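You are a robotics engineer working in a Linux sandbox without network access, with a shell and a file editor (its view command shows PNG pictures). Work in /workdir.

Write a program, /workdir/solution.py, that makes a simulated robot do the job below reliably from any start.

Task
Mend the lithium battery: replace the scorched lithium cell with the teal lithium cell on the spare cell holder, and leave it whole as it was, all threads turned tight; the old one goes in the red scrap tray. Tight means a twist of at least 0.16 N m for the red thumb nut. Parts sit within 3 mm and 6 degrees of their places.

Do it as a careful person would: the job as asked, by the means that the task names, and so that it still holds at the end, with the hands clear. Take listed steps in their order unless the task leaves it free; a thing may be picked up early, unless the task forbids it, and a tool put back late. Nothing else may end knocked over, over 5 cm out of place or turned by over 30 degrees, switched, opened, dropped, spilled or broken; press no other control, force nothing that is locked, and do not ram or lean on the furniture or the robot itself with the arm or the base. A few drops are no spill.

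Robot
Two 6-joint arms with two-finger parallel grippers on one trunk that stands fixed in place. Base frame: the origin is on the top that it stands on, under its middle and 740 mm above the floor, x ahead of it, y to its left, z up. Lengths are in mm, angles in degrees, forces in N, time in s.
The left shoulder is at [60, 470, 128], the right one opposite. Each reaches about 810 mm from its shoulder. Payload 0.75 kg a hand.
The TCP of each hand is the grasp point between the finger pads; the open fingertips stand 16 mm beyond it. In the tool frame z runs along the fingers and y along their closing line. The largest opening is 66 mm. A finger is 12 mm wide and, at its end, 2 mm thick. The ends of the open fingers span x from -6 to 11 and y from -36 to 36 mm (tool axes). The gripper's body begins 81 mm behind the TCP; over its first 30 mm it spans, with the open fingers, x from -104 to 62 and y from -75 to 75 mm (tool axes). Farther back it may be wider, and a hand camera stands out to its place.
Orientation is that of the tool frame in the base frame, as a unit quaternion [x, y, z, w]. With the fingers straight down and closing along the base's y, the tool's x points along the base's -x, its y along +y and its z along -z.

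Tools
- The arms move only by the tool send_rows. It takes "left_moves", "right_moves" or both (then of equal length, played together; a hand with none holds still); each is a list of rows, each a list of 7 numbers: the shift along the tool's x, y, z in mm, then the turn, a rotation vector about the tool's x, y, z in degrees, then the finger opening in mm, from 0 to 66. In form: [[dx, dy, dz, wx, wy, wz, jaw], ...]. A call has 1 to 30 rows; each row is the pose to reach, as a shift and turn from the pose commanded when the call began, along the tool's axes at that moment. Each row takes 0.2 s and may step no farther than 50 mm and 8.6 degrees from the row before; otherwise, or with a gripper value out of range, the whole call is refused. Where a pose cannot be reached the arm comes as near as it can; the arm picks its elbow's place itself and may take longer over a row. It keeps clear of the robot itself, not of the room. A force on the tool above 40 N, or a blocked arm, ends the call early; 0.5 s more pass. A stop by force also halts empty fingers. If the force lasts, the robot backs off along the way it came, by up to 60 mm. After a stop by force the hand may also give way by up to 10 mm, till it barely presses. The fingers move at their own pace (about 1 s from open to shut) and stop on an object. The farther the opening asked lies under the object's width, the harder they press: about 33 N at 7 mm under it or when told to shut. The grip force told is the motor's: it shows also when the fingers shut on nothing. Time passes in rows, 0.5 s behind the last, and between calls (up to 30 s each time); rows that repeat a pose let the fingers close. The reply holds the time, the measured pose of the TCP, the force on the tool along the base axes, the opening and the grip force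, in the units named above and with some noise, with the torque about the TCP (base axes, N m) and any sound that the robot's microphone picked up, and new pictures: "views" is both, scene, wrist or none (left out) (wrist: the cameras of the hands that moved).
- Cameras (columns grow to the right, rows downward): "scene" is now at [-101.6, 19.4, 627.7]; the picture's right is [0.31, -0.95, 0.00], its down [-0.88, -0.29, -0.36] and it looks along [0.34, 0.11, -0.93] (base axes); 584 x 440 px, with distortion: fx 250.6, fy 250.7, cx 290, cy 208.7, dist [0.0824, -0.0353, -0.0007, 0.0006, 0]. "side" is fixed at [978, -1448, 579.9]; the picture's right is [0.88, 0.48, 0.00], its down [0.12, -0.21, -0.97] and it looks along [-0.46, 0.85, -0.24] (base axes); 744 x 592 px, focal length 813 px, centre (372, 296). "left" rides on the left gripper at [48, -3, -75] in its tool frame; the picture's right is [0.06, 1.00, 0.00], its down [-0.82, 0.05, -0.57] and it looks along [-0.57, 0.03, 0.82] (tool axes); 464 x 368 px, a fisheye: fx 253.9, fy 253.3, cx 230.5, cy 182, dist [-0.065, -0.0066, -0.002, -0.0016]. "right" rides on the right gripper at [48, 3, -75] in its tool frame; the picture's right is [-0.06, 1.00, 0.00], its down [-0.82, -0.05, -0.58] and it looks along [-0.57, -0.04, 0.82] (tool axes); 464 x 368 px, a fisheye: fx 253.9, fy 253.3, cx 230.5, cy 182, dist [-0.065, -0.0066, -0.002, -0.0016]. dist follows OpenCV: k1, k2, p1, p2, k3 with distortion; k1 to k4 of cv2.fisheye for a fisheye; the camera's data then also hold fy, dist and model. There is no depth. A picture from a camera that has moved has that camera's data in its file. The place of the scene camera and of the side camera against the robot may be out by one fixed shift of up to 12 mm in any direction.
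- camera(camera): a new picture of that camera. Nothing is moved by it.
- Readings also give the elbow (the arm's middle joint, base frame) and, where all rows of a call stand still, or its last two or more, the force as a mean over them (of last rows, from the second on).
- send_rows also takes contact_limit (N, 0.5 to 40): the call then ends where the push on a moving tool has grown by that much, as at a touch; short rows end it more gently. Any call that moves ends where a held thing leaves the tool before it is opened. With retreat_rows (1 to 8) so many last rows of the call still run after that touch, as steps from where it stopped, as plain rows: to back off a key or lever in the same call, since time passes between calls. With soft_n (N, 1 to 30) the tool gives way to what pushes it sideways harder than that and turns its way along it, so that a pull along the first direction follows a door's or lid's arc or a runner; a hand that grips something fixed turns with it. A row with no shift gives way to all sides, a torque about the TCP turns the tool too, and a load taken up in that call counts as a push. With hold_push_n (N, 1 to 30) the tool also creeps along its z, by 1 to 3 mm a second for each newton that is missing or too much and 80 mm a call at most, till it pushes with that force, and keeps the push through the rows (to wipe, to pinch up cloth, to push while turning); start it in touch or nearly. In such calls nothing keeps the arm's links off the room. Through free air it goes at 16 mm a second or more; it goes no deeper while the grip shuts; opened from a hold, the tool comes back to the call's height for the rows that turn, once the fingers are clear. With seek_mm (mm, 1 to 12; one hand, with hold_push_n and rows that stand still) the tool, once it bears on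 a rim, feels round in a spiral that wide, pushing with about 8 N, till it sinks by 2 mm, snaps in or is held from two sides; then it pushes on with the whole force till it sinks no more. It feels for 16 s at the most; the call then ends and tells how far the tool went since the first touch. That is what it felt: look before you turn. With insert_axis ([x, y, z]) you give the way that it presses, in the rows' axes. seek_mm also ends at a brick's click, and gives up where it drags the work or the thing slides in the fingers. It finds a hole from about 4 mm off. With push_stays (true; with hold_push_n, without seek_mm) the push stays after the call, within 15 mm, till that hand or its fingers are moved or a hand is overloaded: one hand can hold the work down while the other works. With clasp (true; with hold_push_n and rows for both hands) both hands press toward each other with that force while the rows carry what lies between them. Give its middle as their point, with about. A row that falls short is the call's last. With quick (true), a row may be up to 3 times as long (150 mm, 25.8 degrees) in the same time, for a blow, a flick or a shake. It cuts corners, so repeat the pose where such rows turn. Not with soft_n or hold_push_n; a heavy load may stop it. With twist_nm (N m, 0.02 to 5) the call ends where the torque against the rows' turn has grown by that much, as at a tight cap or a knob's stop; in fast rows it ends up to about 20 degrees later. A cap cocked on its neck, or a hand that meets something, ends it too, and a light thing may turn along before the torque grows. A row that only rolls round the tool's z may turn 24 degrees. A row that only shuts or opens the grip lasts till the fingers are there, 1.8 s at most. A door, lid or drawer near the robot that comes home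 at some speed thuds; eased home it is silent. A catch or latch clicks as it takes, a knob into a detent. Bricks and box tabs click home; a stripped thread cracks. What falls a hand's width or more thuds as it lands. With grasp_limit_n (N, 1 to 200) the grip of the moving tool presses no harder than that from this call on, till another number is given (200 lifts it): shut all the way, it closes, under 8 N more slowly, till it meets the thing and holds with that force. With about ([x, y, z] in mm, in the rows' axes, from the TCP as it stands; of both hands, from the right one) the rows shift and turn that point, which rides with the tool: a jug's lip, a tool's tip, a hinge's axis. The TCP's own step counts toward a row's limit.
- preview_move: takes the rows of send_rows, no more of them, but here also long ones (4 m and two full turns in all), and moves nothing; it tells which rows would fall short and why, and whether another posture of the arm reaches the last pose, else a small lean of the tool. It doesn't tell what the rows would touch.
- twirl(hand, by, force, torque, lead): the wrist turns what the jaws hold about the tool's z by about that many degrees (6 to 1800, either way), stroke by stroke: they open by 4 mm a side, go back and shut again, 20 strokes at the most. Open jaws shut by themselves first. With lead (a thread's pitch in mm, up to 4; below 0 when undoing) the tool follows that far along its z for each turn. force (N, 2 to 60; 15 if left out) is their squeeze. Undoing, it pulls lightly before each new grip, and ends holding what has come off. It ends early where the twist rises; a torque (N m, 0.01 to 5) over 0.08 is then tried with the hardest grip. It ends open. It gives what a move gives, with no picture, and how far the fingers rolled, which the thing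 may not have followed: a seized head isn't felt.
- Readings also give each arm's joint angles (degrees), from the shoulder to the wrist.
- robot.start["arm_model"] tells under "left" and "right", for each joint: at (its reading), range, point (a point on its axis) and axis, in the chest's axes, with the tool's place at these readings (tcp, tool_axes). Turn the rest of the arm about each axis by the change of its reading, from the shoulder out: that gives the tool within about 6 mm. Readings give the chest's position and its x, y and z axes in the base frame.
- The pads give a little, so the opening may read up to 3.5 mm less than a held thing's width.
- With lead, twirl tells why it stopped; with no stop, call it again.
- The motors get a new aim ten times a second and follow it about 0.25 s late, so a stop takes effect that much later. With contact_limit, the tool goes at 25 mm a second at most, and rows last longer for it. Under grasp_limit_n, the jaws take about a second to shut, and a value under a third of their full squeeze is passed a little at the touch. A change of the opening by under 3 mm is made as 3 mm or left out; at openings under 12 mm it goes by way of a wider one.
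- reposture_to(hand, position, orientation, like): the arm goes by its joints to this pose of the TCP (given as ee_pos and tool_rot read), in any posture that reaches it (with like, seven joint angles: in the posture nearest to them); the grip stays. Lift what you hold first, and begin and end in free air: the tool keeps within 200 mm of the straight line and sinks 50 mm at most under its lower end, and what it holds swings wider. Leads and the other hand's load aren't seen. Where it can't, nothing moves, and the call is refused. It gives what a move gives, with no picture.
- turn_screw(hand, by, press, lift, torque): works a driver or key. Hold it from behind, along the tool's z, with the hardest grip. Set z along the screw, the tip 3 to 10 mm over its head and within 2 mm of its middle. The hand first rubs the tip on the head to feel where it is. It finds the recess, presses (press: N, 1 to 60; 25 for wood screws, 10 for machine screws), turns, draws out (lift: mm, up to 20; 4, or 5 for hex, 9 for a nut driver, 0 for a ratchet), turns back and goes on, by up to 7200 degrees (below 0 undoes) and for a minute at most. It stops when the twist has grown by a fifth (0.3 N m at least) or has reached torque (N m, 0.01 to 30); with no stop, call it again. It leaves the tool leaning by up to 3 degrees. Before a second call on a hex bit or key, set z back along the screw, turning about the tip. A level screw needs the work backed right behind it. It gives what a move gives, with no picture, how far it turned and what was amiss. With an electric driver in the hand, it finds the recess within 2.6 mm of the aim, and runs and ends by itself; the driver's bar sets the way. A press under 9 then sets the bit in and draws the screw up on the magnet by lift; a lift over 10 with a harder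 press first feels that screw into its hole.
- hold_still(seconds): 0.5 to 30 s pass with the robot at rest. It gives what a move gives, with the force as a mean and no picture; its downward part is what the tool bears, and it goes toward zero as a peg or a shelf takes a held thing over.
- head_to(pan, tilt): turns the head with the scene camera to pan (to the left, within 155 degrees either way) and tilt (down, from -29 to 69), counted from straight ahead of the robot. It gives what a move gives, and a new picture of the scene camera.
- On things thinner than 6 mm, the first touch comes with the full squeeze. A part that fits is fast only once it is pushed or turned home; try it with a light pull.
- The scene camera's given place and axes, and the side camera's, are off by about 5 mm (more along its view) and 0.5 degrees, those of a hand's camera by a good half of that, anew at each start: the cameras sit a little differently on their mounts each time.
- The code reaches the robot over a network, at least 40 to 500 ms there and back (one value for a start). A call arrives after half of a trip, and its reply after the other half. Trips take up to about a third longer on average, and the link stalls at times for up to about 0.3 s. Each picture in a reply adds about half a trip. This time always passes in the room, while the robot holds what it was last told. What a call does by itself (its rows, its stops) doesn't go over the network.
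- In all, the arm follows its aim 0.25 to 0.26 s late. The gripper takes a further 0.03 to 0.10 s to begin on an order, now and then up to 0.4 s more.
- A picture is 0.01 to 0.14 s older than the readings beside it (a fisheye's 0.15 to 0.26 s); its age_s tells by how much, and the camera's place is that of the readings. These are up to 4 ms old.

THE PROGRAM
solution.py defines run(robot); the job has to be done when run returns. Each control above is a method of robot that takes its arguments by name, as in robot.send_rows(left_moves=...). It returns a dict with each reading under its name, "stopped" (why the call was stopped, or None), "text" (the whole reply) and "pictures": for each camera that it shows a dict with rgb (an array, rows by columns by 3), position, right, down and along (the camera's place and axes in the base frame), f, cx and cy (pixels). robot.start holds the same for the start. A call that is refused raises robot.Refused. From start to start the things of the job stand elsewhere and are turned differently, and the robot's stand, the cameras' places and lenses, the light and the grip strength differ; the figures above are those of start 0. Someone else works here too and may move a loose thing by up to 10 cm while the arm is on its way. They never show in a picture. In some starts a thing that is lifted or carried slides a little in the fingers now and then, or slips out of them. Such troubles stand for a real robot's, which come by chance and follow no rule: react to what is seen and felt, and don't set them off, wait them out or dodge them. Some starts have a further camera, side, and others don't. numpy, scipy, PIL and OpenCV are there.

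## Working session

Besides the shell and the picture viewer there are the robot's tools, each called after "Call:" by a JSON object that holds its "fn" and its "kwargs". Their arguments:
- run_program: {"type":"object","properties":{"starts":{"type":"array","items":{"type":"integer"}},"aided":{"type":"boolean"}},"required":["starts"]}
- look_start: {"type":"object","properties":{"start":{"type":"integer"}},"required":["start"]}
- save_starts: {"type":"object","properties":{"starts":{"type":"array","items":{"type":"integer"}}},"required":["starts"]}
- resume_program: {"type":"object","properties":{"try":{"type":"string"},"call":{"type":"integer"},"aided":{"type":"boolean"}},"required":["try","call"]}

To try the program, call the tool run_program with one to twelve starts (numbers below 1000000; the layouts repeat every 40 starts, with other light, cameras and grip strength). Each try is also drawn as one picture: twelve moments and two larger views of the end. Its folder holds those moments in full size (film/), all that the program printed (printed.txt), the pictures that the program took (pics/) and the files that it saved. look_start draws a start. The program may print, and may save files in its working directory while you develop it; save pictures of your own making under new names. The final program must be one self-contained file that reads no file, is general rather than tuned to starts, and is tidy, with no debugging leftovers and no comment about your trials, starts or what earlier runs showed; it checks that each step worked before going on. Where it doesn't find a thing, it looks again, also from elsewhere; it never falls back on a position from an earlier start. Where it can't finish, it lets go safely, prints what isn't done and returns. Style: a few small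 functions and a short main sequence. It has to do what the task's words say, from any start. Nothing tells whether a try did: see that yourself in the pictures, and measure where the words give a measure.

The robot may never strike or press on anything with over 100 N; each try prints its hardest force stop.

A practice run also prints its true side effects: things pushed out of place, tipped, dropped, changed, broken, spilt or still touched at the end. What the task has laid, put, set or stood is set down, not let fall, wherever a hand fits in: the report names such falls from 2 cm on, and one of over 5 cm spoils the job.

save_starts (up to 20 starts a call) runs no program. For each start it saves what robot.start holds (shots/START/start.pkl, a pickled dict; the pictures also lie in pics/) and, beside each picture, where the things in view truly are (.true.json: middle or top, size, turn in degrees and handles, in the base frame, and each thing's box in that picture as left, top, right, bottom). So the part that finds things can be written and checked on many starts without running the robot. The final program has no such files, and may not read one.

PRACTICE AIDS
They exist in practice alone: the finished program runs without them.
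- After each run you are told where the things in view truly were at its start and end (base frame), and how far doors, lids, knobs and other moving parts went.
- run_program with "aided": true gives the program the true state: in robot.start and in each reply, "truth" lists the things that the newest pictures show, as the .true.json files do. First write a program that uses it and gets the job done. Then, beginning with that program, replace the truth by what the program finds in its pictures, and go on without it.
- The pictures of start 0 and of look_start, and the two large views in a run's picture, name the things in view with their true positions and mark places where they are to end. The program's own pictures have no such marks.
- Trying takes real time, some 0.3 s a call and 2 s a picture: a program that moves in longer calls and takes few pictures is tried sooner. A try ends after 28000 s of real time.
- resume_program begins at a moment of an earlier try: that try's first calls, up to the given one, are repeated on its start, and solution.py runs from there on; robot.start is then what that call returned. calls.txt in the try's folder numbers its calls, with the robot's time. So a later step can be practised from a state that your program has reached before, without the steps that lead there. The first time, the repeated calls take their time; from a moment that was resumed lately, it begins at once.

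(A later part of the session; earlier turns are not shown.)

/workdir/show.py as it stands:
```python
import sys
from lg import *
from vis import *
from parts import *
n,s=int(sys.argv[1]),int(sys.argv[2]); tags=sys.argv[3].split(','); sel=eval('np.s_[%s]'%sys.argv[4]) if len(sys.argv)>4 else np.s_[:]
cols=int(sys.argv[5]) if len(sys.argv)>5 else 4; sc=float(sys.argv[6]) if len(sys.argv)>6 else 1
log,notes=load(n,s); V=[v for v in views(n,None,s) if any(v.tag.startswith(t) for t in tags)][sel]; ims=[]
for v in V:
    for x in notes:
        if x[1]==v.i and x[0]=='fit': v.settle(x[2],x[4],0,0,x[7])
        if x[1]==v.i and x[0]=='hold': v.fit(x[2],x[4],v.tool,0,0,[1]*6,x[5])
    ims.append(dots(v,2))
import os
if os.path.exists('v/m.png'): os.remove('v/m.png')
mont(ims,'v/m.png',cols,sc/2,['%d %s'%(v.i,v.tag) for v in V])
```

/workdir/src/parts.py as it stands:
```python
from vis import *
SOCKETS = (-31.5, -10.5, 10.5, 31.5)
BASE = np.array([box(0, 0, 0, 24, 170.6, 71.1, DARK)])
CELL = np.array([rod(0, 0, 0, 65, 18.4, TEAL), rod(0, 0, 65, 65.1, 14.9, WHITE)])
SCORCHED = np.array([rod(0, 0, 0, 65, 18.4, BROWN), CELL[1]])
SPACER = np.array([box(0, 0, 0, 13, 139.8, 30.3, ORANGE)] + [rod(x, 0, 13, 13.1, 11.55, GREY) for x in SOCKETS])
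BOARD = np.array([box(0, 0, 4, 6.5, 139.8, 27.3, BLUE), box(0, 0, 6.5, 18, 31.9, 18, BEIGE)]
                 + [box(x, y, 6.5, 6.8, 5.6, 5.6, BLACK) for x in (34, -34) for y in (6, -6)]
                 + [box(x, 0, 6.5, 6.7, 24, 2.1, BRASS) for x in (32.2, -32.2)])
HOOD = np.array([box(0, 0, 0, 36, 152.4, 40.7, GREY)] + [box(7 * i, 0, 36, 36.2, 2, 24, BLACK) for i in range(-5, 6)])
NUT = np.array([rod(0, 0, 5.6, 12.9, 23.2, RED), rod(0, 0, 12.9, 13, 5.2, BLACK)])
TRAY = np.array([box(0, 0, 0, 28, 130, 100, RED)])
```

Call:
{"fn": "run_program", "kwargs": {"starts": [50,57,60,40,41,42,43,69,63,64,70,54], "aided": true}}

```text
start 50: the program ran to its end; ended at 602 s after 263 calls; force stops 0; side effects: none; picture: runs/024_start50/film.png
truly, at the start (base frame, mm): battery base middle [240.0, -50.0, 52.0], turned -57.0 degrees; teal lithium cell middle [223.0, -24.0, 41.0], turned -57.0 degrees; teal lithium cell middle [235.0, -42.0, 41.0], turned -57.0 degrees; teal lithium cell middle [222.0, -314.0, 9.0], turned 178.0 degrees; teal lithium cell middle [258.0, -77.0, 41.0], turned -57.0 degrees; grey battery hood middle [240.0, -50.0, 78.0], turned -57.0 degrees; red thumb nut middle [207.0, 0.0, 102.0], turned -57.0 degrees; red thumb nut middle [273.0, -101.0, 102.0], turned -57.0 degrees; scorched lithium cell middle [246.0, -59.0, 41.0], turned -57.0 degrees; red scrap tray top [191.0, 199.0, 4.0], turned -109.0 degrees; battery leaflet middle [445.0, -133.0, 133.0], turned -93.0 degrees; spare cell holder middle [220.0, -242.0, 11.0], turned -91.0 degrees; red scrap tray middle [191.0, 199.0, 14.0], turned -109.0 degrees; yellow polishing cloth middle [373.0, 310.0, 18.0], its own corners [[447.0, 290.0, 1.0], [462.0, 374.0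, 7.0], [289.0, 287.0, 1.0], [364.0, 184.0, 1.0]], 29% lying open
truly, at the end (base frame, mm): battery base middle [240.0, -50.0, 52.0], turned -57.0 degrees; teal lithium cell middle [223.0, -24.0, 41.0], turned -57.0 degrees; teal lithium cell middle [234.0, -42.0, 41.0], turned -57.0 degrees; teal lithium cell middle [222.0, -314.0, 9.0], turned 178.0 degrees; teal lithium cell middle [257.0, -77.0, 41.0], turned -57.0 degrees; orange cell spacer middle [-14.0, -242.0, 7.0], turned -80.0 degrees; blue contact board middle [57.0, -243.0, 9.0], turned -80.0 degrees; grey battery hood middle [130.0, -123.0, 18.0], turned -100.0 degrees; red thumb nut middle [91.0, 243.0, 7.0], turned 164.0 degrees; red thumb nut middle [140.0, -256.0, 7.0], turned -132.0 degrees; scorched lithium cell middle [196.0, 200.0, 13.0], turned 141.0 degrees; red scrap tray top [191.0, 199.0, 4.0], turned -109.0 degrees; spare cell holder middle [220.0, -242.0, 11.0], turned -91.0 degrees; yellow polishing cloth middle [373.0, 310.0, 18.0], its own corners [[447.0, 290.0, 1.0], [462.0, 374.0, 7.0], [289.0, 287.0, 1.0], [364.0, 184.0, 1.0]], 29% lying open; red scrap tray middle [191.0, 199.0, 14.0], turned -109.0 degrees; battery leaflet middle [445.0, -133.0, 133.0], turned -93.0 degrees
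Trouble: the spare cell is not where it was
Trouble: the spare cell is not where it was
Trouble: the spare cell is not where it was
Trouble: the spare cell is not where it was
Trouble: the spare cell is not where it was
Not done: fit the spare cell, fit the spacer, fit the board, fit the hood, fit the nut, fit the nut

start 57: the program ran to its end; ended at 705 s after 281 calls; force stops 0; side effects: none; picture: runs/024_start57/film.png
truly, at the start (base frame, mm): battery base middle [194.0, -17.0, 52.0], turned -111.0 degrees; teal lithium cell middle [205.0, 13.0, 41.0], turned -111.0 degrees; teal lithium cell middle [197.0, -7.0, 41.0], turned -111.0 degrees; teal lithium cell middle [165.0, -270.0, 9.0], turned -71.0 degrees; teal lithium cell middle [182.0, -46.0, 41.0], turned -111.0 degrees; grey battery hood middle [194.0, -17.0, 78.0], turned -111.0 degrees; red thumb nut middle [215.0, 39.0, 102.0], turned -111.0 degrees; red thumb nut middle [172.0, -73.0, 102.0], turned -111.0 degrees; scorched lithium cell middle [190.0, -27.0, 41.0], turned -111.0 degrees; red scrap tray top [194.0, 170.0, 4.0], turned -105.0 degrees; battery leaflet middle [425.0, -171.0, 133.0], turned -88.0 degrees; red scrap tray middle [194.0, 170.0, 14.0], turned -105.0 degrees; yellow polishing cloth middle [373.0, 310.0, 18.0], its own corners [[447.0, 290.0, 1.0], [462.0, 374.0, 7.0], [289.0, 288.0, 1.0], [364.0, 185.0, 1.0]], 29% lying open; spare cell holder middle [232.0, -283.0, 11.0], turned -87.0 degrees
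truly, at the end (base frame, mm): battery base middle [192.0, -17.0, 52.0], turned -110.0 degrees; teal lithium cell middle [203.0, 13.0, 41.0], turned -110.0 degrees; teal lithium cell middle [196.0, -7.0, 41.0], turned -110.0 degrees; teal lithium cell middle [165.0, -270.0, 9.0], turned -71.0 degrees; teal lithium cell middle [182.0, -46.0, 41.0], turned -110.0 degrees; orange cell spacer middle [103.0, -145.0, 7.0], turned -60.0 degrees; blue contact board middle [20.0, -240.0, 9.0], turned -79.0 degrees; grey battery hood middle [234.0, -157.0, 18.0], turned -120.0 degrees; red thumb nut middle [93.0, 242.0, 7.0], turned 150.0 degrees; red thumb nut middle [90.0, -243.0, 7.0], turned 130.0 degrees; scorched lithium cell middle [202.0, 167.0, 13.0], turned 127.0 degrees; red scrap tray top [194.0, 170.0, 4.0], turned -105.0 degrees; spare cell holder middle [232.0, -283.0, 11.0], turned -87.0 degrees; yellow polishing cloth middle [373.0, 310.0, 18.0], its own corners [[447.0, 290.0, 1.0], [462.0, 374.0, 7.0], [289.0, 288.0, 1.0], [364.0, 185.0, 1.0]], 29% lying open; battery leaflet middle [425.0, -171.0, 133.0], turned -88.0 degrees; red scrap tray middle [194.0, 170.0, 14.0], turned -105.0 degrees
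Trouble: the spare cell is not where it was
Trouble: the spare cell is not where it was
Trouble: the spare cell is not where it was
Trouble: the spare cell is not where it was
Trouble: the spare cell is not where it was
Not done: fit the spare cell, fit the spacer, fit the board, fit the hood, fit the nut, fit the nut

start 60: the program ran to its end; ended at 615 s after 279 calls; force stops 0; side effects: none; picture: runs/024_start60/film.png
truly, at the start (base frame, mm): battery base middle [144.0, -8.0, 52.0], turned -117.0 degrees; teal lithium cell middle [158.0, 20.0, 41.0], turned -117.0 degrees; teal lithium cell middle [149.0, 1.0, 41.0], turned -117.0 degrees; teal lithium cell middle [224.0, -352.0, 9.0], turned 21.0 degrees; teal lithium cell middle [130.0, -36.0, 41.0], turned -117.0 degrees; grey battery hood middle [144.0, -8.0, 78.0], turned -117.0 degrees; red thumb nut middle [171.0, 46.0, 102.0], turned -117.0 degrees; red thumb nut middle [117.0, -62.0, 102.0], turned -117.0 degrees; scorched lithium cell middle [140.0, -17.0, 41.0], turned -117.0 degrees; red scrap tray top [200.0, 179.0, 4.0], turned -76.0 degrees; battery leaflet middle [360.0, -172.0, 133.0], turned -86.0 degrees; yellow polishing cloth middle [373.0, 310.0, 18.0], its own corners [[447.0, 290.0, 1.0], [462.0, 374.0, 7.0], [289.0, 287.0, 1.0], [364.0, 184.0, 1.0]], 29% lying open; red scrap tray middle [200.0, 179.0, 14.0], turned -76.0 degrees; spare cell holder middle [207.0, -279.0, 11.0], turned -94.0 degrees
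truly, at the end (base frame, mm): battery base middle [139.0, -10.0, 52.0], turned -113.0 degrees; teal lithium cell middle [151.0, 20.0, 41.0], turned -113.0 degrees; teal lithium cell middle [143.0, 0.0, 41.0], turned -113.0 degrees; teal lithium cell middle [224.0, -352.0, 9.0], turned 21.0 degrees; teal lithium cell middle [127.0, -39.0, 41.0], turned -113.0 degrees; orange cell spacer middle [-59.0, -265.0, 7.0], turned -100.0 degrees; blue contact board middle [155.0, -194.0, 9.0], turned -99.0 degrees; grey battery hood middle [25.0, -242.0, 18.0], turned -80.0 degrees; red thumb nut middle [74.0, 237.0, 7.0], turned 146.0 degrees; red thumb nut middle [96.0, -242.0, 7.0], turned 154.0 degrees; scorched lithium cell middle [201.0, 187.0, 13.0], turned -67.0 degrees; red scrap tray top [200.0, 179.0, 4.0], turned -76.0 degrees; spare cell holder middle [207.0, -279.0, 11.0], turned -94.0 degrees; battery leaflet middle [360.0, -172.0, 133.0], turned -86.0 degrees; yellow polishing cloth middle [373.0, 310.0, 18.0], its own corners [[447.0, 290.0, 1.0], [462.0, 374.0, 7.0], [289.0, 287.0, 1.0], [364.0, 184.0, 1.0]], 29% lying open; red scrap tray middle [200.0, 179.0, 14.0], turned -76.0 degrees
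Trouble: the spare cell is not where it was
Trouble: the spare cell is not where it was
Trouble: the spare cell is not where it was
Trouble: the spare cell is not where it was
Trouble: the spare cell is not where it was
Not done: fit the spare cell, fit the spacer, fit the board, fit the hood, fit the nut, fit the nut

start 40: the program ran to its end; ended at 1657 s after 856 calls; force stops 0; side effects: none; picture: runs/024_start40/film.png
truly, at the start (base frame, mm): battery base middle [139.0, 150.0, 52.0], turned 68.0 degrees; teal lithium cell middle [128.0, 121.0, 41.0], turned 68.0 degrees; teal lithium cell middle [136.0, 140.0, 41.0], turned 68.0 degrees; teal lithium cell middle [-43.0, 235.0, 33.0], turned 146.0 degrees; teal lithium cell middle [151.0, 179.0, 41.0], turned 68.0 degrees; grey battery hood middle [139.0, 150.0, 78.0], turned 68.0 degrees; red thumb nut middle [117.0, 95.0, 102.0], turned 68.0 degrees; red thumb nut middle [162.0, 206.0, 102.0], turned 68.0 degrees; scorched lithium cell middle [143.0, 160.0, 41.0], turned 68.0 degrees; red scrap tray top [8.0, -198.0, 4.0], turned 88.0 degrees
truly, at the end (base frame, mm): battery base middle [138.0, 145.0, 52.0], turned 68.0 degrees; teal lithium cell middle [126.0, 116.0, 41.0], turned 68.0 degrees; teal lithium cell middle [133.0, 136.0, 41.0], turned 68.0 degrees; teal lithium cell middle [142.0, 155.0, 41.0], turned 144.0 degrees; teal lithium cell middle [149.0, 175.0, 41.0], turned 68.0 degrees; orange cell spacer middle [138.0, 145.0, 71.0], turned 69.0 degrees; blue contact board middle [77.0, 239.0, 9.0], turned 79.0 degrees; grey battery hood middle [220.0, 288.0, 18.0], turned 179.0 degrees; red thumb nut middle [253.0, 349.0, 7.0], turned -42.0 degrees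; red thumb nut middle [3.0, 182.0, 7.0], turned -61.0 degrees; scorched lithium cell middle [11.0, -217.0, 13.0], turned -65.0 degrees; red scrap tray top [8.0, -198.0, 4.0], turned 88.0 degrees; spare cell holder middle [0.0, 270.0, 11.0], turned 90.0 degrees; red scrap tray middle [8.0, -198.0, 14.0], turned 88.0 degrees
Trouble: the board does not go into its place
Trouble: the board does not go into its place
Trouble: the board does not go into its place
Trouble: the board does not go into its place
Trouble: the board does not go into its place
Not done: fit the board, fit the hood, fit the nut, fit the nut

start 41: the program ran to its end; ended at 1512 s after 785 calls; force stops 0; side effects: none; picture: runs/024_start41/film.png
truly, at the start (base frame, mm): battery base middle [266.0, -79.0, 52.0], turned -112.0 degrees; teal lithium cell middle [278.0, -49.0, 41.0], turned -112.0 degrees; teal lithium cell middle [270.0, -69.0, 41.0], turned -112.0 degrees; teal lithium cell middle [233.0, -273.0, 33.0], turned 140.0 degrees; teal lithium cell middle [255.0, -108.0, 41.0], turned -112.0 degrees; grey battery hood middle [266.0, -79.0, 78.0], turned -112.0 degrees; red thumb nut middle [288.0, -23.0, 102.0], turned -112.0 degrees; red thumb nut middle [244.0, -135.0, 102.0], turned -112.0 degrees; scorched lithium cell middle [262.0, -89.0, 41.0], turned -112.0 degrees; red scrap tray top [241.0, 162.0, 4.0], turned -81.0 degrees; battery leaflet middle [459.0, -59.0, 133.0], turned -88.0 degrees; red scrap tray middle [241.0, 162.0, 14.0], turned -81.0 degrees; spare cell holder middle [293.0, -240.0, 11.0], turned -96.0 degrees; yellow polishing cloth middle [423.0, 310.0, 18.0], its own corners [[497.0, 290.0, 1.0], [512.0, 374.0, 7.0],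 [339.0, 287.0, 1.0], [414.0, 184.0, 1.0]], 29% lying open
truly, at the end (base frame, mm): battery base middle [270.0, -75.0, 52.0], turned -111.0 degrees; teal lithium cell middle [281.0, -45.0, 41.0], turned -111.0 degrees; teal lithium cell middle [273.0, -65.0, 41.0], turned -111.0 degrees; teal lithium cell middle [266.0, -85.0, 41.0], turned 158.0 degrees; teal lithium cell middle [259.0, -104.0, 41.0], turned -111.0 degrees; orange cell spacer middle [269.0, -75.0, 71.0], turned -111.0 degrees; blue contact board middle [200.0, -260.0, 9.0], turned -119.0 degrees; grey battery hood middle [31.0, -240.0, 18.0], turned -79.0 degrees; red thumb nut middle [139.0, -250.0, 7.0], turned 108.0 degrees; red thumb nut middle [103.0, -204.0, 7.0], turned 138.0 degrees; scorched lithium cell middle [241.0, 155.0, 13.0], turned 130.0 degrees; red scrap tray top [241.0, 162.0, 4.0], turned -81.0 degrees; spare cell holder middle [293.0, -240.0, 11.0], turned -96.0 degrees; yellow polishing cloth middle [423.0, 310.0, 18.0], its own corners [[497.0, 290.0, 1.0], [512.0, 374.0, 7.0], [339.0, 287.0, 1.0], [414.0, 184.0, 1.0]], 29% lying open; red scrap tray middle [241.0, 162.0, 14.0], turned -81.0 degrees; battery leaflet middle [459.0, -59.0, 133.0], turned -88.0 degrees
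Trouble: the board does not go into its place
Trouble: the board does not go into its place
Trouble: the board is not where it was
Trouble: the board does not go into its place
Trouble: the board does not go into its place
Not done: fit the board, fit the hood, fit the nut, fit the nut

start 42: the program ran to its end; ended at 1717 s after 793 calls; force stops 0; side effects: none; picture: runs/024_start42/film.png
truly, at the start (base frame, mm): battery base middle [164.0, 17.0, 52.0], turned -137.0 degrees; teal lithium cell middle [187.0, 38.0, 41.0], turned -137.0 degrees; teal lithium cell middle [172.0, 24.0, 41.0], turned -137.0 degrees; teal lithium cell middle [230.0, -263.0, 37.0], turned -94.0 degrees; teal lithium cell middle [141.0, -5.0, 41.0], turned -137.0 degrees; grey battery hood middle [164.0, 17.0, 78.0], turned -137.0 degrees; red thumb nut middle [208.0, 58.0, 102.0], turned -137.0 degrees; red thumb nut middle [120.0, -24.0, 102.0], turned -137.0 degrees; scorched lithium cell middle [156.0, 10.0, 41.0], turned -137.0 degrees; red scrap tray top [194.0, 197.0, 4.0], turned -93.0 degrees; battery leaflet middle [393.0, -133.0, 133.0], turned -93.0 degrees; red scrap tray middle [194.0, 197.0, 14.0], turned -93.0 degrees; yellow polishing cloth middle [373.0, 310.0, 18.0], its own corners [[447.0, 290.0, 1.0], [462.0, 374.0, 7.0], [289.0, 288.0, 1.0], [364.0, 185.0, 1.0]], 29% lying open; spare cell holder middle [230.0, -263.0, 11.0], turned -94.0 degrees
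truly, at the end (base frame, mm): battery base middle [161.0, 20.0, 52.0], turned -141.0 degrees; teal lithium cell middle [186.0, 40.0, 41.0], turned -141.0 degrees; teal lithium cell middle [169.0, 26.0, 41.0], turned -141.0 degrees; teal lithium cell middle [153.0, 13.0, 41.0], turned -138.0 degrees; teal lithium cell middle [137.0, 0.0, 41.0], turned -141.0 degrees; grey battery hood middle [162.0, 19.0, 78.0], turned -141.0 degrees; red thumb nut middle [208.0, 58.0, 102.0], turned 132.0 degrees; red thumb nut middle [115.0, -18.0, 102.0], turned -60.0 degrees; scorched lithium cell middle [200.0, 199.0, 13.0], turned -84.0 degrees; red scrap tray top [194.0, 197.0, 4.0], turned -93.0 degrees; spare cell holder middle [229.0, -262.0, 11.0], turned -94.0 degrees; yellow polishing cloth middle [373.0, 310.0, 18.0], its own corners [[447.0, 290.0, 1.0], [462.0, 374.0, 7.0], [289.0, 288.0, 1.0], [364.0, 185.0, 1.0]], 29% lying open; red scrap tray middle [194.0, 197.0, 14.0], turned -93.0 degrees; battery leaflet middle [393.0, -133.0, 133.0], turned -93.0 degrees
Trouble: the board does not go into its place
Trouble: the board does not go into its place
The battery is mended.

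start 43: the program ran to its end; ended at 993 s after 423 calls; force stops 0; side effects: none; picture: runs/024_start43/film.png
truly, at the start (base frame, mm): battery base middle [188.0, -25.0, 52.0], turned -49.0 degrees; teal lithium cell middle [168.0, -1.0, 41.0], turned -49.0 degrees; teal lithium cell middle [181.0, -17.0, 41.0], turned -49.0 degrees; teal lithium cell middle [243.0, -268.0, 33.0], turned -115.0 degrees; teal lithium cell middle [209.0, -48.0, 41.0], turned -49.0 degrees; grey battery hood middle [188.0, -25.0, 78.0], turned -49.0 degrees; red thumb nut middle [149.0, 20.0, 102.0], turned -49.0 degrees; red thumb nut middle [228.0, -70.0, 102.0], turned -49.0 degrees; scorched lithium cell middle [195.0, -33.0, 41.0], turned -49.0 degrees; red scrap tray top [261.0, 230.0, 4.0], turned -80.0 degrees; battery leaflet middle [433.0, -78.0, 133.0], turned -97.0 degrees; spare cell holder middle [268.0, -192.0, 11.0], turned -97.0 degrees; red scrap tray middle [261.0, 230.0, 14.0], turned -80.0 degrees; yellow polishing cloth middle [423.0, 360.0, 18.0], its own corners [[497.0, 340.0, 1.0], [512.0, 424.0, 7.0], [339.0, 338.0, 1.0], [414.0, 235.0, 1.0]], 29% lying open
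truly, at the end (base frame, mm): battery base middle [189.0, -24.0, 52.0], turned -51.0 degrees; teal lithium cell middle [169.0, 0.0, 41.0], turned -51.0 degrees; teal lithium cell middle [182.0, -16.0, 41.0], turned -51.0 degrees; teal lithium cell middle [195.0, -32.0, 41.0], turned -5.0 degrees; teal lithium cell middle [209.0, -48.0, 41.0], turned -51.0 degrees; grey battery hood middle [188.0, -23.0, 78.0], turned -51.0 degrees; red thumb nut middle [151.0, 22.0, 102.0], turned -63.0 degrees; red thumb nut middle [227.0, -70.0, 102.0], turned -46.0 degrees; scorched lithium cell middle [266.0, 236.0, 13.0], turned 171.0 degrees; red scrap tray top [261.0, 230.0, 4.0], turned -80.0 degrees; red scrap tray middle [261.0, 230.0, 14.0], turned -80.0 degrees; yellow polishing cloth middle [423.0, 360.0, 18.0], its own corners [[497.0, 340.0, 1.0], [512.0, 424.0, 7.0], [339.0, 338.0, 1.0], [414.0, 235.0, 1.0]], 29% lying open; spare cell holder middle [268.0, -192.0, 11.0], turned -97.0 degrees; battery leaflet middle [433.0, -78.0, 133.0], turned -97.0 degrees
The battery is mended.

start 69: the program ran to its end; ended at 1718 s after 816 calls; force stops 0; side effects: none; picture: runs/024_start69/film.png
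truly, at the start (base frame, mm): battery base middle [125.0, 47.0, 52.0], turned -111.0 degrees; teal lithium cell middle [137.0, 76.0, 41.0], turned -111.0 degrees; teal lithium cell middle [129.0, 57.0, 41.0], turned -111.0 degrees; teal lithium cell middle [287.0, -243.0, 37.0], turned -109.0 degrees; teal lithium cell middle [114.0, 17.0, 41.0], turned -111.0 degrees; grey battery hood middle [125.0, 47.0, 78.0], turned -111.0 degrees; red thumb nut middle [147.0, 103.0, 102.0], turned -111.0 degrees; red thumb nut middle [104.0, -9.0, 102.0], turned -111.0 degrees; scorched lithium cell middle [122.0, 37.0, 41.0], turned -111.0 degrees; red scrap tray top [242.0, 297.0, 4.0], turned -88.0 degrees; yellow polishing cloth middle [423.0, 360.0, 18.0], its own corners [[497.0, 340.0, 1.0], [512.0, 424.0, 7.0], [339.0, 337.0, 1.0], [414.0, 234.0, 1.0]], 29% lying open; spare cell holder middle [287.0, -243.0, 11.0], turned -109.0 degrees; red scrap tray middle [242.0, 297.0, 14.0], turned -88.0 degrees
truly, at the end (base frame, mm): battery base middle [123.0, 38.0, 52.0], turned -110.0 degrees; teal lithium cell middle [134.0, 68.0, 41.0], turned -110.0 degrees; teal lithium cell middle [127.0, 48.0, 41.0], turned -110.0 degrees; teal lithium cell middle [119.0, 29.0, 41.0], turned -81.0 degrees; teal lithium cell middle [112.0, 9.0, 41.0], turned -110.0 degrees; orange cell spacer middle [123.0, 39.0, 71.0], turned -110.0 degrees; blue contact board middle [235.0, 122.0, 9.0], turned -81.0 degrees; grey battery hood middle [126.0, 233.0, 18.0], turned -61.0 degrees; red thumb nut middle [41.0, 236.0, 7.0], turned 138.0 degrees; red thumb nut middle [101.0, -242.0, 7.0], turned 153.0 degrees; scorched lithium cell middle [245.0, 305.0, 13.0], turned -156.0 degrees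; red scrap tray top [242.0, 297.0, 4.0], turned -88.0 degrees; red scrap tray middle [242.0, 297.0, 14.0], turned -88.0 degrees; spare cell holder middle [287.0, -244.0, 11.0], turned -110.0 degrees; yellow polishing cloth middle [423.0, 360.0, 18.0], its own corners [[497.0, 340.0, 1.0], [512.0, 424.0, 7.0], [339.0, 337.0, 1.0], [414.0, 234.0, 1.0]], 29% lying open
Trouble: the board does not go into its place
Trouble: the board does not go into its place
Trouble: the board is not where it was
Trouble: the board does not go into its place
Trouble: the board does not go into its place
Not done: fit the board, fit the hood, fit the nut, fit the nut

start 63: the program ran to its end; ended at 1362 s after 632 calls; force stops 0; side effects: none; picture: runs/024_start63/film.png
truly, at the start (base frame, mm): battery base middle [126.0, 151.0, 52.0], turned 63.0 degrees; teal lithium cell middle [112.0, 123.0, 41.0], turned 63.0 degrees; teal lithium cell middle [121.0, 142.0, 41.0], turned 63.0 degrees; teal lithium cell middle [-40.0, 300.0, 33.0], turned -14.0 degrees; teal lithium cell middle [140.0, 179.0, 41.0], turned 63.0 degrees; grey battery hood middle [126.0, 151.0, 78.0], turned 63.0 degrees; red thumb nut middle [99.0, 98.0, 102.0], turned 63.0 degrees; red thumb nut middle [153.0, 205.0, 102.0], turned 63.0 degrees; scorched lithium cell middle [131.0, 161.0, 41.0], turned 63.0 degrees; red scrap tray top [0.0, -163.0, 4.0], turned 124.0 degrees
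truly, at the end (base frame, mm): battery base middle [121.0, 154.0, 52.0], turned 59.0 degrees; teal lithium cell middle [105.0, 127.0, 41.0], turned 59.0 degrees; teal lithium cell middle [116.0, 145.0, 41.0], turned 59.0 degrees; teal lithium cell middle [126.0, 163.0, 41.0], turned -22.0 degrees; teal lithium cell middle [137.0, 181.0, 41.0], turned 59.0 degrees; grey battery hood middle [122.0, 154.0, 78.0], turned 59.0 degrees; red thumb nut middle [90.0, 102.0, 102.0], turned -111.0 degrees; red thumb nut middle [158.0, 199.0, 106.0], turned -156.0 degrees; scorched lithium cell middle [9.0, -197.0, 13.0], turned 92.0 degrees; red scrap tray top [0.0, -158.0, 4.0], turned 124.0 degrees; spare cell holder middle [-30.0, 236.0, 11.0], turned 103.0 degrees; red scrap tray middle [0.0, -158.0, 14.0], turned 124.0 degrees
Trouble: the board does not go into its place
Trouble: the nut is not between the fingers
Trouble: the nut is not between the fingers
Trouble: the nut is not between the fingers
Trouble: the nut is not between the fingers
Trouble: the nut is not between the fingers
Not done: fit the nut

start 64: the program ran to its end; ended at 2000 s after 977 calls; force stops 0; side effects: none; picture: runs/024_start64/film.png
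truly, at the start (base frame, mm): battery base middle [135.0, -34.0, 52.0], turned 104.0 degrees; teal lithium cell middle [143.0, -64.0, 41.0], turned 104.0 degrees; teal lithium cell middle [137.0, -44.0, 41.0], turned 104.0 degrees; teal lithium cell middle [-43.0, 237.0, 33.0], turned -120.0 degrees; teal lithium cell middle [127.0, -3.0, 41.0], turned 104.0 degrees; grey battery hood middle [135.0, -34.0, 78.0], turned 104.0 degrees; red thumb nut middle [150.0, -92.0, 102.0], turned 104.0 degrees; red thumb nut middle [120.0, 24.0, 102.0], turned 104.0 degrees; scorched lithium cell middle [132.0, -24.0, 41.0], turned 104.0 degrees; red scrap tray top [0.0, -165.0, 4.0], turned 82.0 degrees; red scrap tray middle [0.0, -165.0, 14.0], turned 82.0 degrees
truly, at the end (base frame, mm): battery base middle [141.0, -29.0, 52.0], turned 103.0 degrees; teal lithium cell middle [148.0, -59.0, 41.0], turned 103.0 degrees; teal lithium cell middle [144.0, -39.0, 41.0], turned 103.0 degrees; teal lithium cell middle [139.0, -18.0, 41.0], turned -101.0 degrees; teal lithium cell middle [134.0, 2.0, 41.0], turned 103.0 degrees; orange cell spacer middle [142.0, -29.0, 71.0], turned 103.0 degrees; blue contact board middle [97.0, -216.0, 9.0], turned 80.0 degrees; grey battery hood middle [218.0, -255.0, 18.0], turned 59.0 degrees; red thumb nut middle [145.0, -257.0, 7.0], turned 17.0 degrees; red thumb nut middle [104.0, 239.0, 7.0], turned 20.0 degrees; scorched lithium cell middle [-9.0, -164.0, 13.0], turned -128.0 degrees; red scrap tray top [0.0, -165.0, 4.0], turned 82.0 degrees; spare cell holder middle [-6.0, 308.0, 11.0], turned 87.0 degrees
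Trouble: the board does not go into its place
Trouble: the board does not go into its place
Trouble: the board does not go into its place
Trouble: the board does not go into its place
Trouble: the board does not go into its place
Not done: fit the board, fit the hood, fit the nut, fit the nut

start 70: the program ran to its end; ended at 1069 s after 457 calls; force stops 0; side effects: none; picture: runs/024_start70/film.png
truly, at the start (base frame, mm): battery base middle [133.0, 182.0, 52.0], turned 45.0 degrees; teal lithium cell middle [111.0, 160.0, 41.0], turned 45.0 degrees; teal lithium cell middle [126.0, 175.0, 41.0], turned 45.0 degrees; teal lithium cell middle [-3.0, 256.0, 37.0], turned 91.0 degrees; teal lithium cell middle [156.0, 204.0, 41.0], turned 45.0 degrees; grey battery hood middle [133.0, 182.0, 78.0], turned 45.0 degrees; red thumb nut middle [91.0, 140.0, 102.0], turned 45.0 degrees; red thumb nut middle [176.0, 225.0, 102.0], turned 45.0 degrees; scorched lithium cell middle [141.0, 190.0, 41.0], turned 45.0 degrees; red scrap tray top [8.0, -267.0, 4.0], turned 84.0 degrees
truly, at the end (base frame, mm): battery base middle [135.0, 183.0, 52.0], turned 42.0 degrees; teal lithium cell middle [112.0, 162.0, 41.0], turned 42.0 degrees; teal lithium cell middle [127.0, 176.0, 41.0], turned 42.0 degrees; teal lithium cell middle [143.0, 190.0, 41.0], turned 66.0 degrees; teal lithium cell middle [158.0, 204.0, 41.0], turned 42.0 degrees; grey battery hood middle [136.0, 183.0, 78.0], turned 43.0 degrees; red thumb nut middle [91.0, 143.0, 102.0], turned 68.0 degrees; red thumb nut middle [179.0, 224.0, 102.0], turned 22.0 degrees; scorched lithium cell middle [35.0, -283.0, 13.0], turned 155.0 degrees; red scrap tray top [8.0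, -267.0, 4.0], turned 84.0 degrees; red scrap tray middle [8.0, -267.0, 14.0], turned 84.0 degrees; spare cell holder middle [-3.0, 256.0, 11.0], turned 91.0 degrees
The battery is mended.

start 54: the program ran to its end; ended at 1372 s after 676 calls; force stops 0; side effects: none; picture: runs/024_start54/film.png
truly, at the start (base frame, mm): battery base middle [64.0, -180.0, 52.0], turned -142.0 degrees; teal lithium cell middle [89.0, -161.0, 41.0], turned -142.0 degrees; teal lithium cell middle [72.0, -174.0, 41.0], turned -142.0 degrees; teal lithium cell middle [205.0, -316.0, 37.0], turned -94.0 degrees; teal lithium cell middle [39.0, -199.0, 41.0], turned -142.0 degrees; grey battery hood middle [64.0, -180.0, 78.0], turned -142.0 degrees; red thumb nut middle [111.0, -143.0, 102.0], turned -142.0 degrees; red thumb nut middle [17.0, -217.0, 102.0], turned -142.0 degrees; scorched lithium cell middle [56.0, -187.0, 41.0], turned -142.0 degrees; red scrap tray top [190.0, 220.0, 4.0], turned -90.0 degrees; yellow polishing cloth middle [373.0, 310.0, 18.0], its own corners [[447.0, 290.0, 1.0], [462.0, 374.0, 7.0], [289.0, 288.0, 1.0], [364.0, 185.0, 1.0]], 29% lying open; spare cell holder middle [205.0, -316.0, 11.0], turned -94.0 degrees; red scrap tray middle [190.0, 220.0, 14.0], turned -90.0 degrees; battery leaflet middle [397.0, -80.0, 133.0], turned -103.0 degrees
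truly, at the end (base frame, mm): battery base middle [66.0, -179.0, 52.0], turned -143.0 degrees; teal lithium cell middle [91.0, -160.0, 41.0], turned -143.0 degrees; teal lithium cell middle [75.0, -173.0, 41.0], turned -143.0 degrees; teal lithium cell middle [58.0, -185.0, 41.0], turned -97.0 degrees; teal lithium cell middle [41.0, -197.0, 41.0], turned -143.0 degrees; orange cell spacer middle [66.0, -179.0, 70.0], turned -144.0 degrees; blue contact board middle [67.0, -178.0, 82.0], turned -143.0 degrees; grey battery hood middle [67.0, -178.0, 78.0], turned -143.0 degrees; red thumb nut middle [115.0, -143.0, 102.0], turned 51.0 degrees; red thumb nut middle [18.0, -214.0, 102.0], turned 157.0 degrees; scorched lithium cell middle [207.0, 228.0, 13.0], turned -152.0 degrees; red scrap tray top [188.0, 218.0, 4.0], turned -90.0 degrees; spare cell holder middle [205.0, -316.0, 11.0], turned -94.0 degrees; yellow polishing cloth middle [373.0, 310.0, 18.0], its own corners [[447.0, 290.0, 1.0], [462.0, 374.0, 7.0], [289.0, 288.0, 1.0], [364.0, 185.0, 1.0]], 29% lying open; red scrap tray middle [188.0, 218.0, 14.0], turned -90.0 degrees; battery leaflet middle [397.0, -80.0, 133.0], turned -103.0 degrees
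Trouble: the board does not go into its place
Trouble: the board does not go into its place
The battery is mended.
```

```bash
cd /workdir; for s in 40 41 54; do echo "-- $s"; sed -n '/== 10/,/Trouble/p' runs/024_start$s/debug.txt | cut -c1-150 | head -24; done; grep -h "seat board" runs/024*/debug.txt
```

```text
-- 40
== 10 fit the board call 286 t=623
   sight board 25 board [-1.2 -0.4  0.4 -0. ] 0.95
   sight board 5 board [ 1.   0.8  0.2 -0. ] 0.94
   hold board [-0.  -1.3  0.2 -0.4 -0.6  0.2] z 23.3 0.84 16.8 px 3.5 true [-1  0 -1] t0/1
   sight battery 25 battery [-0.1  0.2 -0.7 -0. ] 0.97
   sight battery 6 battery [ 0.3  0.1 -0.7 -0. ] 0.95
   hold board [ 0.  -0.1  0.3 -0.2 -0.3 -0. ] z 23.0 0.77 16.8 px 0.7 true [1 0 1] t1/0
   gate 104 [-0.2  0.3] [-0.2 -1.   0. ] at 96.1
   gate 79 [-0.1  0.5] [-0.2  0.   0.3] at 76.4
   gate 79 [-0.1  0.5] [-0.4 -0.   0.2] at 76.3
   gate 79 [-0.1  0.5] [-0.5 -0.2  0.1] at 76.3
   sight battery 6 battery [ 0.7 -0.6 -0.2 -0.1] 0.95
   hold board [ 0.4 -0.1  0.3 -0.2 -1.5  0.1] z 23.0 0.80 16.8 px 2.5 true [1 0 1] t1/2
   gate 104 [-0.4 -0. ] [-0.  -0.1  0.1] at 94.3
   gate 79 [-0.3  0.1] [-0.4 -0.2  0.2] at 76.8
   gate 79 [-0.3  0.1] [-0.4 -0.2  0.1] at 76.8
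   gate 79 [-0.3  0.1] [-0.4 -0.2  0.1] at 76.8
   sight battery 6 battery [-0.1 -0.6 -0.1 -0. ] 0.95
   hold board [ 0.4 -0.   0.1 -0.1 -1.8  0. ] z 22.9 0.80 16.8 px 3.1 true [1 1 1] t1/2
   gate 104 [-0.5 -0.5] [ 0.3 -0.1  0.2] at 95.2
   gate 79 [0.4 0.2] [ 0.3 -0.1  0.1] at 76.9
   gate 79 [0.4 0.2] [ 0.2 -0.2  0.2] at 76.9
   gate 79 [0.4 0.2] [ 0.2 -0.2  0.2] at 76.9
   sight battery 6 battery [ 0.2 -0.1  0.1 -0.1] 0.95
-- 41
== 10 fit the board call 280 t=610
   sight board 25 board [-0.1  0.1  0.1  0. ] 0.86
   sight board 5 board [-0.1  0.  -0.  -0. ] 0.83
   hold board [ 0.1 -0.9 -0.1 -0.3  0.  -0. ] z 25.2 0.75 16.8 px 2.6 true [2 2 2] t0/1
   sight battery 25 battery [ 0.3 -0.2 -0.6  0.2] 0.97
   sight battery 6 battery [ 0.3 -0.1 -0.3 -0. ] 0.97
   hold board [-0.4  0.1  1.3 -0.1  0.9 -0. ] z 23.9 0.80 16.8 px 2.2 true [1 4 1] t0/1
   gate 104 [ 0.1 -0.9] [-2.  1. -0.] at 94.4
   gate 79 [-0.7  0.5] [-0.5  0.8 -0.1] at 75.8
   gate 79 [-0.7  0.5] [-0.3  0.7  0. ] at 75.7
   gate 79 [-0.7  0.5] [-0.3  0.7  0. ] at 75.7
   sight battery 6 battery [ 0.2  0.4 -0.3 -0.1] 0.96
   hold board [-0.4 -0.   0.1 -0.2  1.5 -0.2] z 23.8 0.80 16.8 px 2.7 true [1 3 0] t0/1
   gate 104 [0.6 0.1] [ 1.  -0.3 -0.1] at 103.3
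   gate 104 [0.6 0.1] [ 1.  -0.3 -0.1] at 103.3
   gate 104 [0.6 0.1] [ 1.1 -0.2 -0.1] at 103.3
   sight battery 6 battery [-0.1  0.1 -0.   0.1] 0.94
   hold board [-0.5  0.  -0.  -0.   1.9  0.1] z 23.9 0.81 16.8 px 3.6 true [2 4 0] t2/2
   gate 104 [-0.4  0.6] [-2.1  0.4  0. ] at 97.4
   gate 79 [-0.3  0.3] [-0.3  0.5 -0. ] at 76.1
   gate 79 [-0.3  0.3] [-0.2  0.4 -0. ] at 76.1
   gate 79 [-0.3  0.3] [-0.1  0.4 -0. ] at 76.1
   sight battery 6 battery [0.4 0.4 0.1 0.2] 0.96
   hold board [-0.4 -0.   0.1 -0.1  1.3  0. ] z 23.7 0.81 16.8 px 2.4 true [2 4 0] t1/1
-- 54
== 10 fit the board call 284 t=595
   sight board 25 board [ 0.2 -0.   0.5  0.1] 0.94
   sight board 5 board [-0.2  0.1  0.2 -0.1] 0.88
   hold board [-0.1 -0.9 -0.5 -0.4  0.9 -0.2] z 23.8 0.80 16.7 px 3.0 true [ 0 -2  0] t0/1
   sight battery 25 battery [ 0.3  0.8 -0.6  0. ] 1.00
   sight battery 6 battery [-0.2  0.2 -0.3  0. ] 0.99
   hold board [ 0.  -0.   0.  -0.1 -0.1 -0.1] z 23.8 0.80 16.7 px 0.3 true [-3  0  1] t1/0
   gate 104 [-0.4 -0.3] [-0.9  0.1 -0. ] at 96.3
   gate 79 [-0.8  0.1] [-0.5  0.3  0.1] at 75.8
   gate 79 [-0.8  0.1] [-0.6  0.4  0.1] at 75.7
   gate 79 [-0.8  0.1] [-0.6  0.4  0. ] at 75.6
   sight battery 6 battery [-0.   0.2 -0.1 -0.1] 0.99
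   hold board [-0.3 -0.1  0.1 -0.1  1.  -0.1] z 23.7 0.76 16.7 px 1.7 true [-2  0  0] t0/1
   gate 104 [0.4 0.3] [-0.8 -0.2 -0. ] at 95.1
   gate 79 [-1.1 -0.2] [-0.8 -0.  -0.1] at 75.6
   gate 79 [-1.1 -0.2] [-0.8  0.1 -0.1] at 75.6
   gate 79 [-1.1 -0.2] [-0.7  0.2 -0.1] at 75.6
   sight battery 6 battery [ 0.   0.1 -0.2  0. ] 0.99
   hold board [-0.3 -0.   0.1 -0.2  0.9  0.1] z 23.6 0.81 16.7 px 1.5 true [-2  0  0] t0/0
   gate 104 [0.7 0.2] [-0.7 -0.   0.1] at 95.2
   gate 79 [-0.7 -0. ] [-0.7  0.2  0. ] at 76.2
   gate 79 [-0.7 -0. ] [-0.6  0.2  0. ] at 76.1
   gate 79 [-0.7 -0. ] [-0.6  0.3  0. ] at 76.1
   sight battery 6 battery [ 0.3  0.3  0.1 -0. ] 0.99
   seat board [-0.4 -0.   0.9  0.   0.2  0.1] 0.96 true [ 1 -2  1] t0/0
   seat board [-0.2  0.   0.6  0.  -0.  -0.1] 0.98 true [-9 -1  1] t0/0
   seat board [-0.  -0.   0.1 -0.2  0.  -0. ] 0.97 true [-3 -1  2] t0/0
   seat board [ 0.3  0.   0.7 -0.1 -0.4  0. ] 0.94 true [-7 -1  1] t0/0
   seat board [ 0.4  0.   0.8 -0.1 -0.4  0.1] 0.93 true [-6 -6  0] t0/0
```

```bash
cd /workdir && for s in 50 57; do echo "-- $s"; grep -E "scene spare|confirm spare" runs/024_start$s/debug.txt | head -2; sed -n '/== 8/,$p' runs/024_start$s/debug.txt | cut -c1-190 | head -8; done; grep -h -E "confirm spare" runs/024*/debug.txt | cut -c1-200 | uniq | head -40; python3 show.py 24 50 "confirm spare,sight spare" "0:4" 4 .9
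```

```text
-- 50
scene spare cell [(0.78, array([ 224. , -295.5,    9. ])), (0.69, array([ 212., -304.,    0.]))]
   confirm spare cell [(0.86, 0.32, array([ 225.7, -335.6,   -0. ])), (0.78, 0.44, array([ 222.1, -281.8,    9. ])), (0.3, 0.32, array([ 225.2, -335.6,   -0. ]))] [222.0, -314.0] 0.0 y178.0 t90
== 8 fit the spare cell call 214 t=492
   sight spare cell 25 spare cell [ 22.4   5.6   0.1 -12. ] 0.31
   sight spare cell 5 spare cell [ 0.7 -0.3  0.   0.4] 0.18
Trouble: the spare cell is not where it was
   at call 221 t=505
scene spare cell [(0.79, array([ 224. , -295.5,    9. ])), (0.69, array([ 216., -296.,    0.]))]
   confirm spare cell [(0.86, 0.25, array([ 226. , -336.4,    0. ])), (0.78, 0.43, array([ 221.8, -282.1,    9. ])), (0.3, 0.3, array([ 225.8, -296.7,   -0. ]))] [222.0, -314.0] 0.0 y178.0 t
   sight spare cell 25 spare cell [-3.4 15.   0.1  0.1] 0.29
-- 57
scene spare cell [(0.82, array([ 206.5, -264.9,    9. ])), (0.66, array([ 164., -264.,    0.]))]
   confirm spare cell [(0.88, 0.34, array([ 154.6, -281.6,   -0. ])), (0.83, 0.5, array([ 213.3, -266.4,    8.9])), (0.3, 0.34, array([ 154.6, -281.7,   -0.1]))] [165.0, -270.0] -3.0 y-71.0 t90
== 8 fit the spare cell call 219 t=576
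   sight spare cell 25 spare cell [-5.8 -1.5 -0.3  1.1] 0.38
   sight spare cell 5 spare cell [ 0.5  1.7 -0.1 -1.2] 0.19
Trouble: the spare cell is not where it was
   at call 225 t=589
scene spare cell [(0.81, array([ 206.5, -264.9,    9. ])), (0.62, array([ 152., -276.,    0.]))]
   confirm spare cell [(0.84, 0.37, array([ 153.4, -279.8,    0. ])), (0.83, 0.46, array([ 211.2, -267.7,    9. ])), (0.3, 0.4, array([ 153.6, -280.1,   -0. ]))] [165.0, -270.0] -3.0 y-71.0 
   sight spare cell 25 spare cell [-3.6 -0.1 -0.2  1.1] 0.38
   confirm spare cell [(0.35, 0.47, array([-46.5, 236.2,  -0. ])), (0.3, 0.46, array([-46.4, 236.2,  -0.1]))] [-43.0, 235.0] 0.0 y146.0 t0
   confirm spare cell [(0.41, 0.65, array([ 229.5, -275.8,   -0. ])), (0.3, 0.65, array([ 229.6, -275.8,   -0. ]))] [233.0, -273.0] 0.0 y140.0 t0
   confirm spare cell [(0.3, 0.82, array([ 229. , -262.8,    0. ]))] [230.0, -263.0] 4.0 y-94.0 t0
   confirm spare cell [(0.37, 0.54, array([ 253.1, -266.1,    0.1])), (0.3, 0.53, array([ 253.2, -266.1,    0.1]))] [243.0, -268.0] 0.0 y-115.0 t0
   confirm spare cell [(0.86, 0.32, array([ 225.7, -335.6,   -0. ])), (0.78, 0.44, array([ 222.1, -281.8,    9. ])), (0.3, 0.32, array([ 225.2, -335.6,   -0. ]))] [222.0, -314.0] 0.0 y178.0 t90
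   confirm spare cell [(0.86, 0.25, array([ 226. , -336.4,    0. ])), (0.78, 0.43, array([ 221.8, -282.1,    9. ])), (0.3, 0.3, array([ 225.8, -296.7,   -0. ]))] [222.0, -314.0] 0.0 y178.0 t90
   confirm spare cell [(0.85, 0.31, array([ 224.6, -335.3,   -0. ])), (0.78, 0.39, array([ 221.4, -282.5,    8.9])), (0.3, 0.23, array([ 225.6, -296.1,   -0. ]))] [222.0, -314.0] 0.0 y178.0 t90
   confirm spare cell [(0.85, 0.31, array([ 226. , -335.6,   -0. ])), (0.78, 0.6, array([ 230.5, -282.8,    8.9])), (0.3, 0.31, array([ 226.3, -325.4,    0. ]))] [222.0, -314.0] 0.0 y178.0 t90
   confirm spare cell [(0.85, 0.35, array([ 225.4, -338.2,    0. ])), (0.77, 0.47, array([ 221.8, -282.2,    8.9])), (0.3, 0.28, array([ 225.2, -296.5,   -0. ]))] [222.0, -314.0] 0.0 y178.0 t90
   confirm spare cell [(0.3, 0.74, array([ 208.8, -317.5,   -0. ]))] [205.0, -316.0] 4.0 y-94.0 t0
   confirm spare cell [(0.88, 0.34, array([ 154.6, -281.6,   -0. ])), (0.83, 0.5, array([ 213.3, -266.4,    8.9])), (0.3, 0.34, array([ 154.6, -281.7,   -0.1]))] [165.0, -270.0] -3.0 y-71.0 t90
   confirm spare cell [(0.84, 0.37, array([ 153.4, -279.8,    0. ])), (0.83, 0.46, array([ 211.2, -267.7,    9. ])), (0.3, 0.4, array([ 153.6, -280.1,   -0. ]))] [165.0, -270.0] -3.0 y-71.0 t90
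   confirm spare cell [(0.85, 0.38, array([ 153.8, -281.1,   -0. ])), (0.82, 0.46, array([ 212.9, -266.7,    9. ])), (0.3, 0.4, array([ 154.1, -281.7,   -0. ]))] [165.0, -270.0] -3.0 y-71.0 t90
   confirm spare cell [(0.84, 0.4, array([ 153.2, -278.9,    0. ])), (0.83, 0.48, array([ 212.9, -266.7,    9. ])), (0.3, 0.4, array([ 153.1, -278.8,   -0. ]))] [165.0, -270.0] -3.0 y-71.0 t90
   confirm spare cell [(0.84, 0.36, array([ 153.1, -279.1,   -0. ])), (0.83, 0.49, array([ 212. , -267.1,    8.9])), (0.3, 0.35, array([ 153.3, -279.4,   -0. ]))] [165.0, -270.0] -3.0 y-71.0 t90
   confirm spare cell [(0.8, 0.33, array([ 228.6, -367.4,   -0. ])), (0.82, 0.61, array([ 213.2, -307.4,    8.9])), (0.3, 0.36, array([ 214.5, -330.2,    0. ]))] [224.0, -352.0] -3.0 y21.0 t90
   confirm spare cell [(0.81, 0.32, array([ 227.9, -367.2,   -0. ])), (0.83, 0.75, array([ 217.6, -318.2,    8.8])), (0.3, 0.32, array([ 228. , -367.3,   -0. ]))] [224.0, -352.0] -3.0 y21.0 t90
   confirm spare cell [(0.82, 0.34, array([ 227.8, -367.6,   -0. ])), (0.83, 0.55, array([ 213.8, -307.3,    9. ])), (0.3, 0.31, array([ 227.7, -367.4,   -0. ]))] [224.0, -352.0] -3.0 y21.0 t90
   confirm spare cell [(0.83, 0.31, array([ 228.3, -367.2,    0. ])), (0.84, 0.57, array([ 213.1, -307.6,    8.9])), (0.3, 0.3, array([ 228.2, -366.7,    0. ]))] [224.0, -352.0] -3.0 y21.0 t90
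   confirm spare cell [(0.82, 0.28, array([ 228.7, -367.8,   -0. ])), (0.83, 0.59, array([ 212.5, -307.5,    9. ])), (0.3, 0.3, array([ 228. , -367.2,   -0. ]))] [224.0, -352.0] -3.0 y21.0 t90
   confirm spare cell [(0.3, 0.33, array([-34.5, 300.9,   0. ]))] [-40.0, 300.0] 0.0 y-14.0 t0
   confirm spare cell [(0.47, 0.64, array([-43.6, 239.5,   0.1])), (0.3, 0.64, array([-43.6, 239.5,   0.1]))] [-43.0, 237.0] 0.0 y-120.0 t0
   confirm spare cell [(0.3, 0.78, array([ 288.5, -241.6,    0. ]))] [287.0, -243.0] 4.0 y-109.0 t0
   confirm spare cell [(0.3, 0.69, array([  3.6, 257.3,   0. ]))] [-3.0, 256.0] 4.0 y91.0 t0
```

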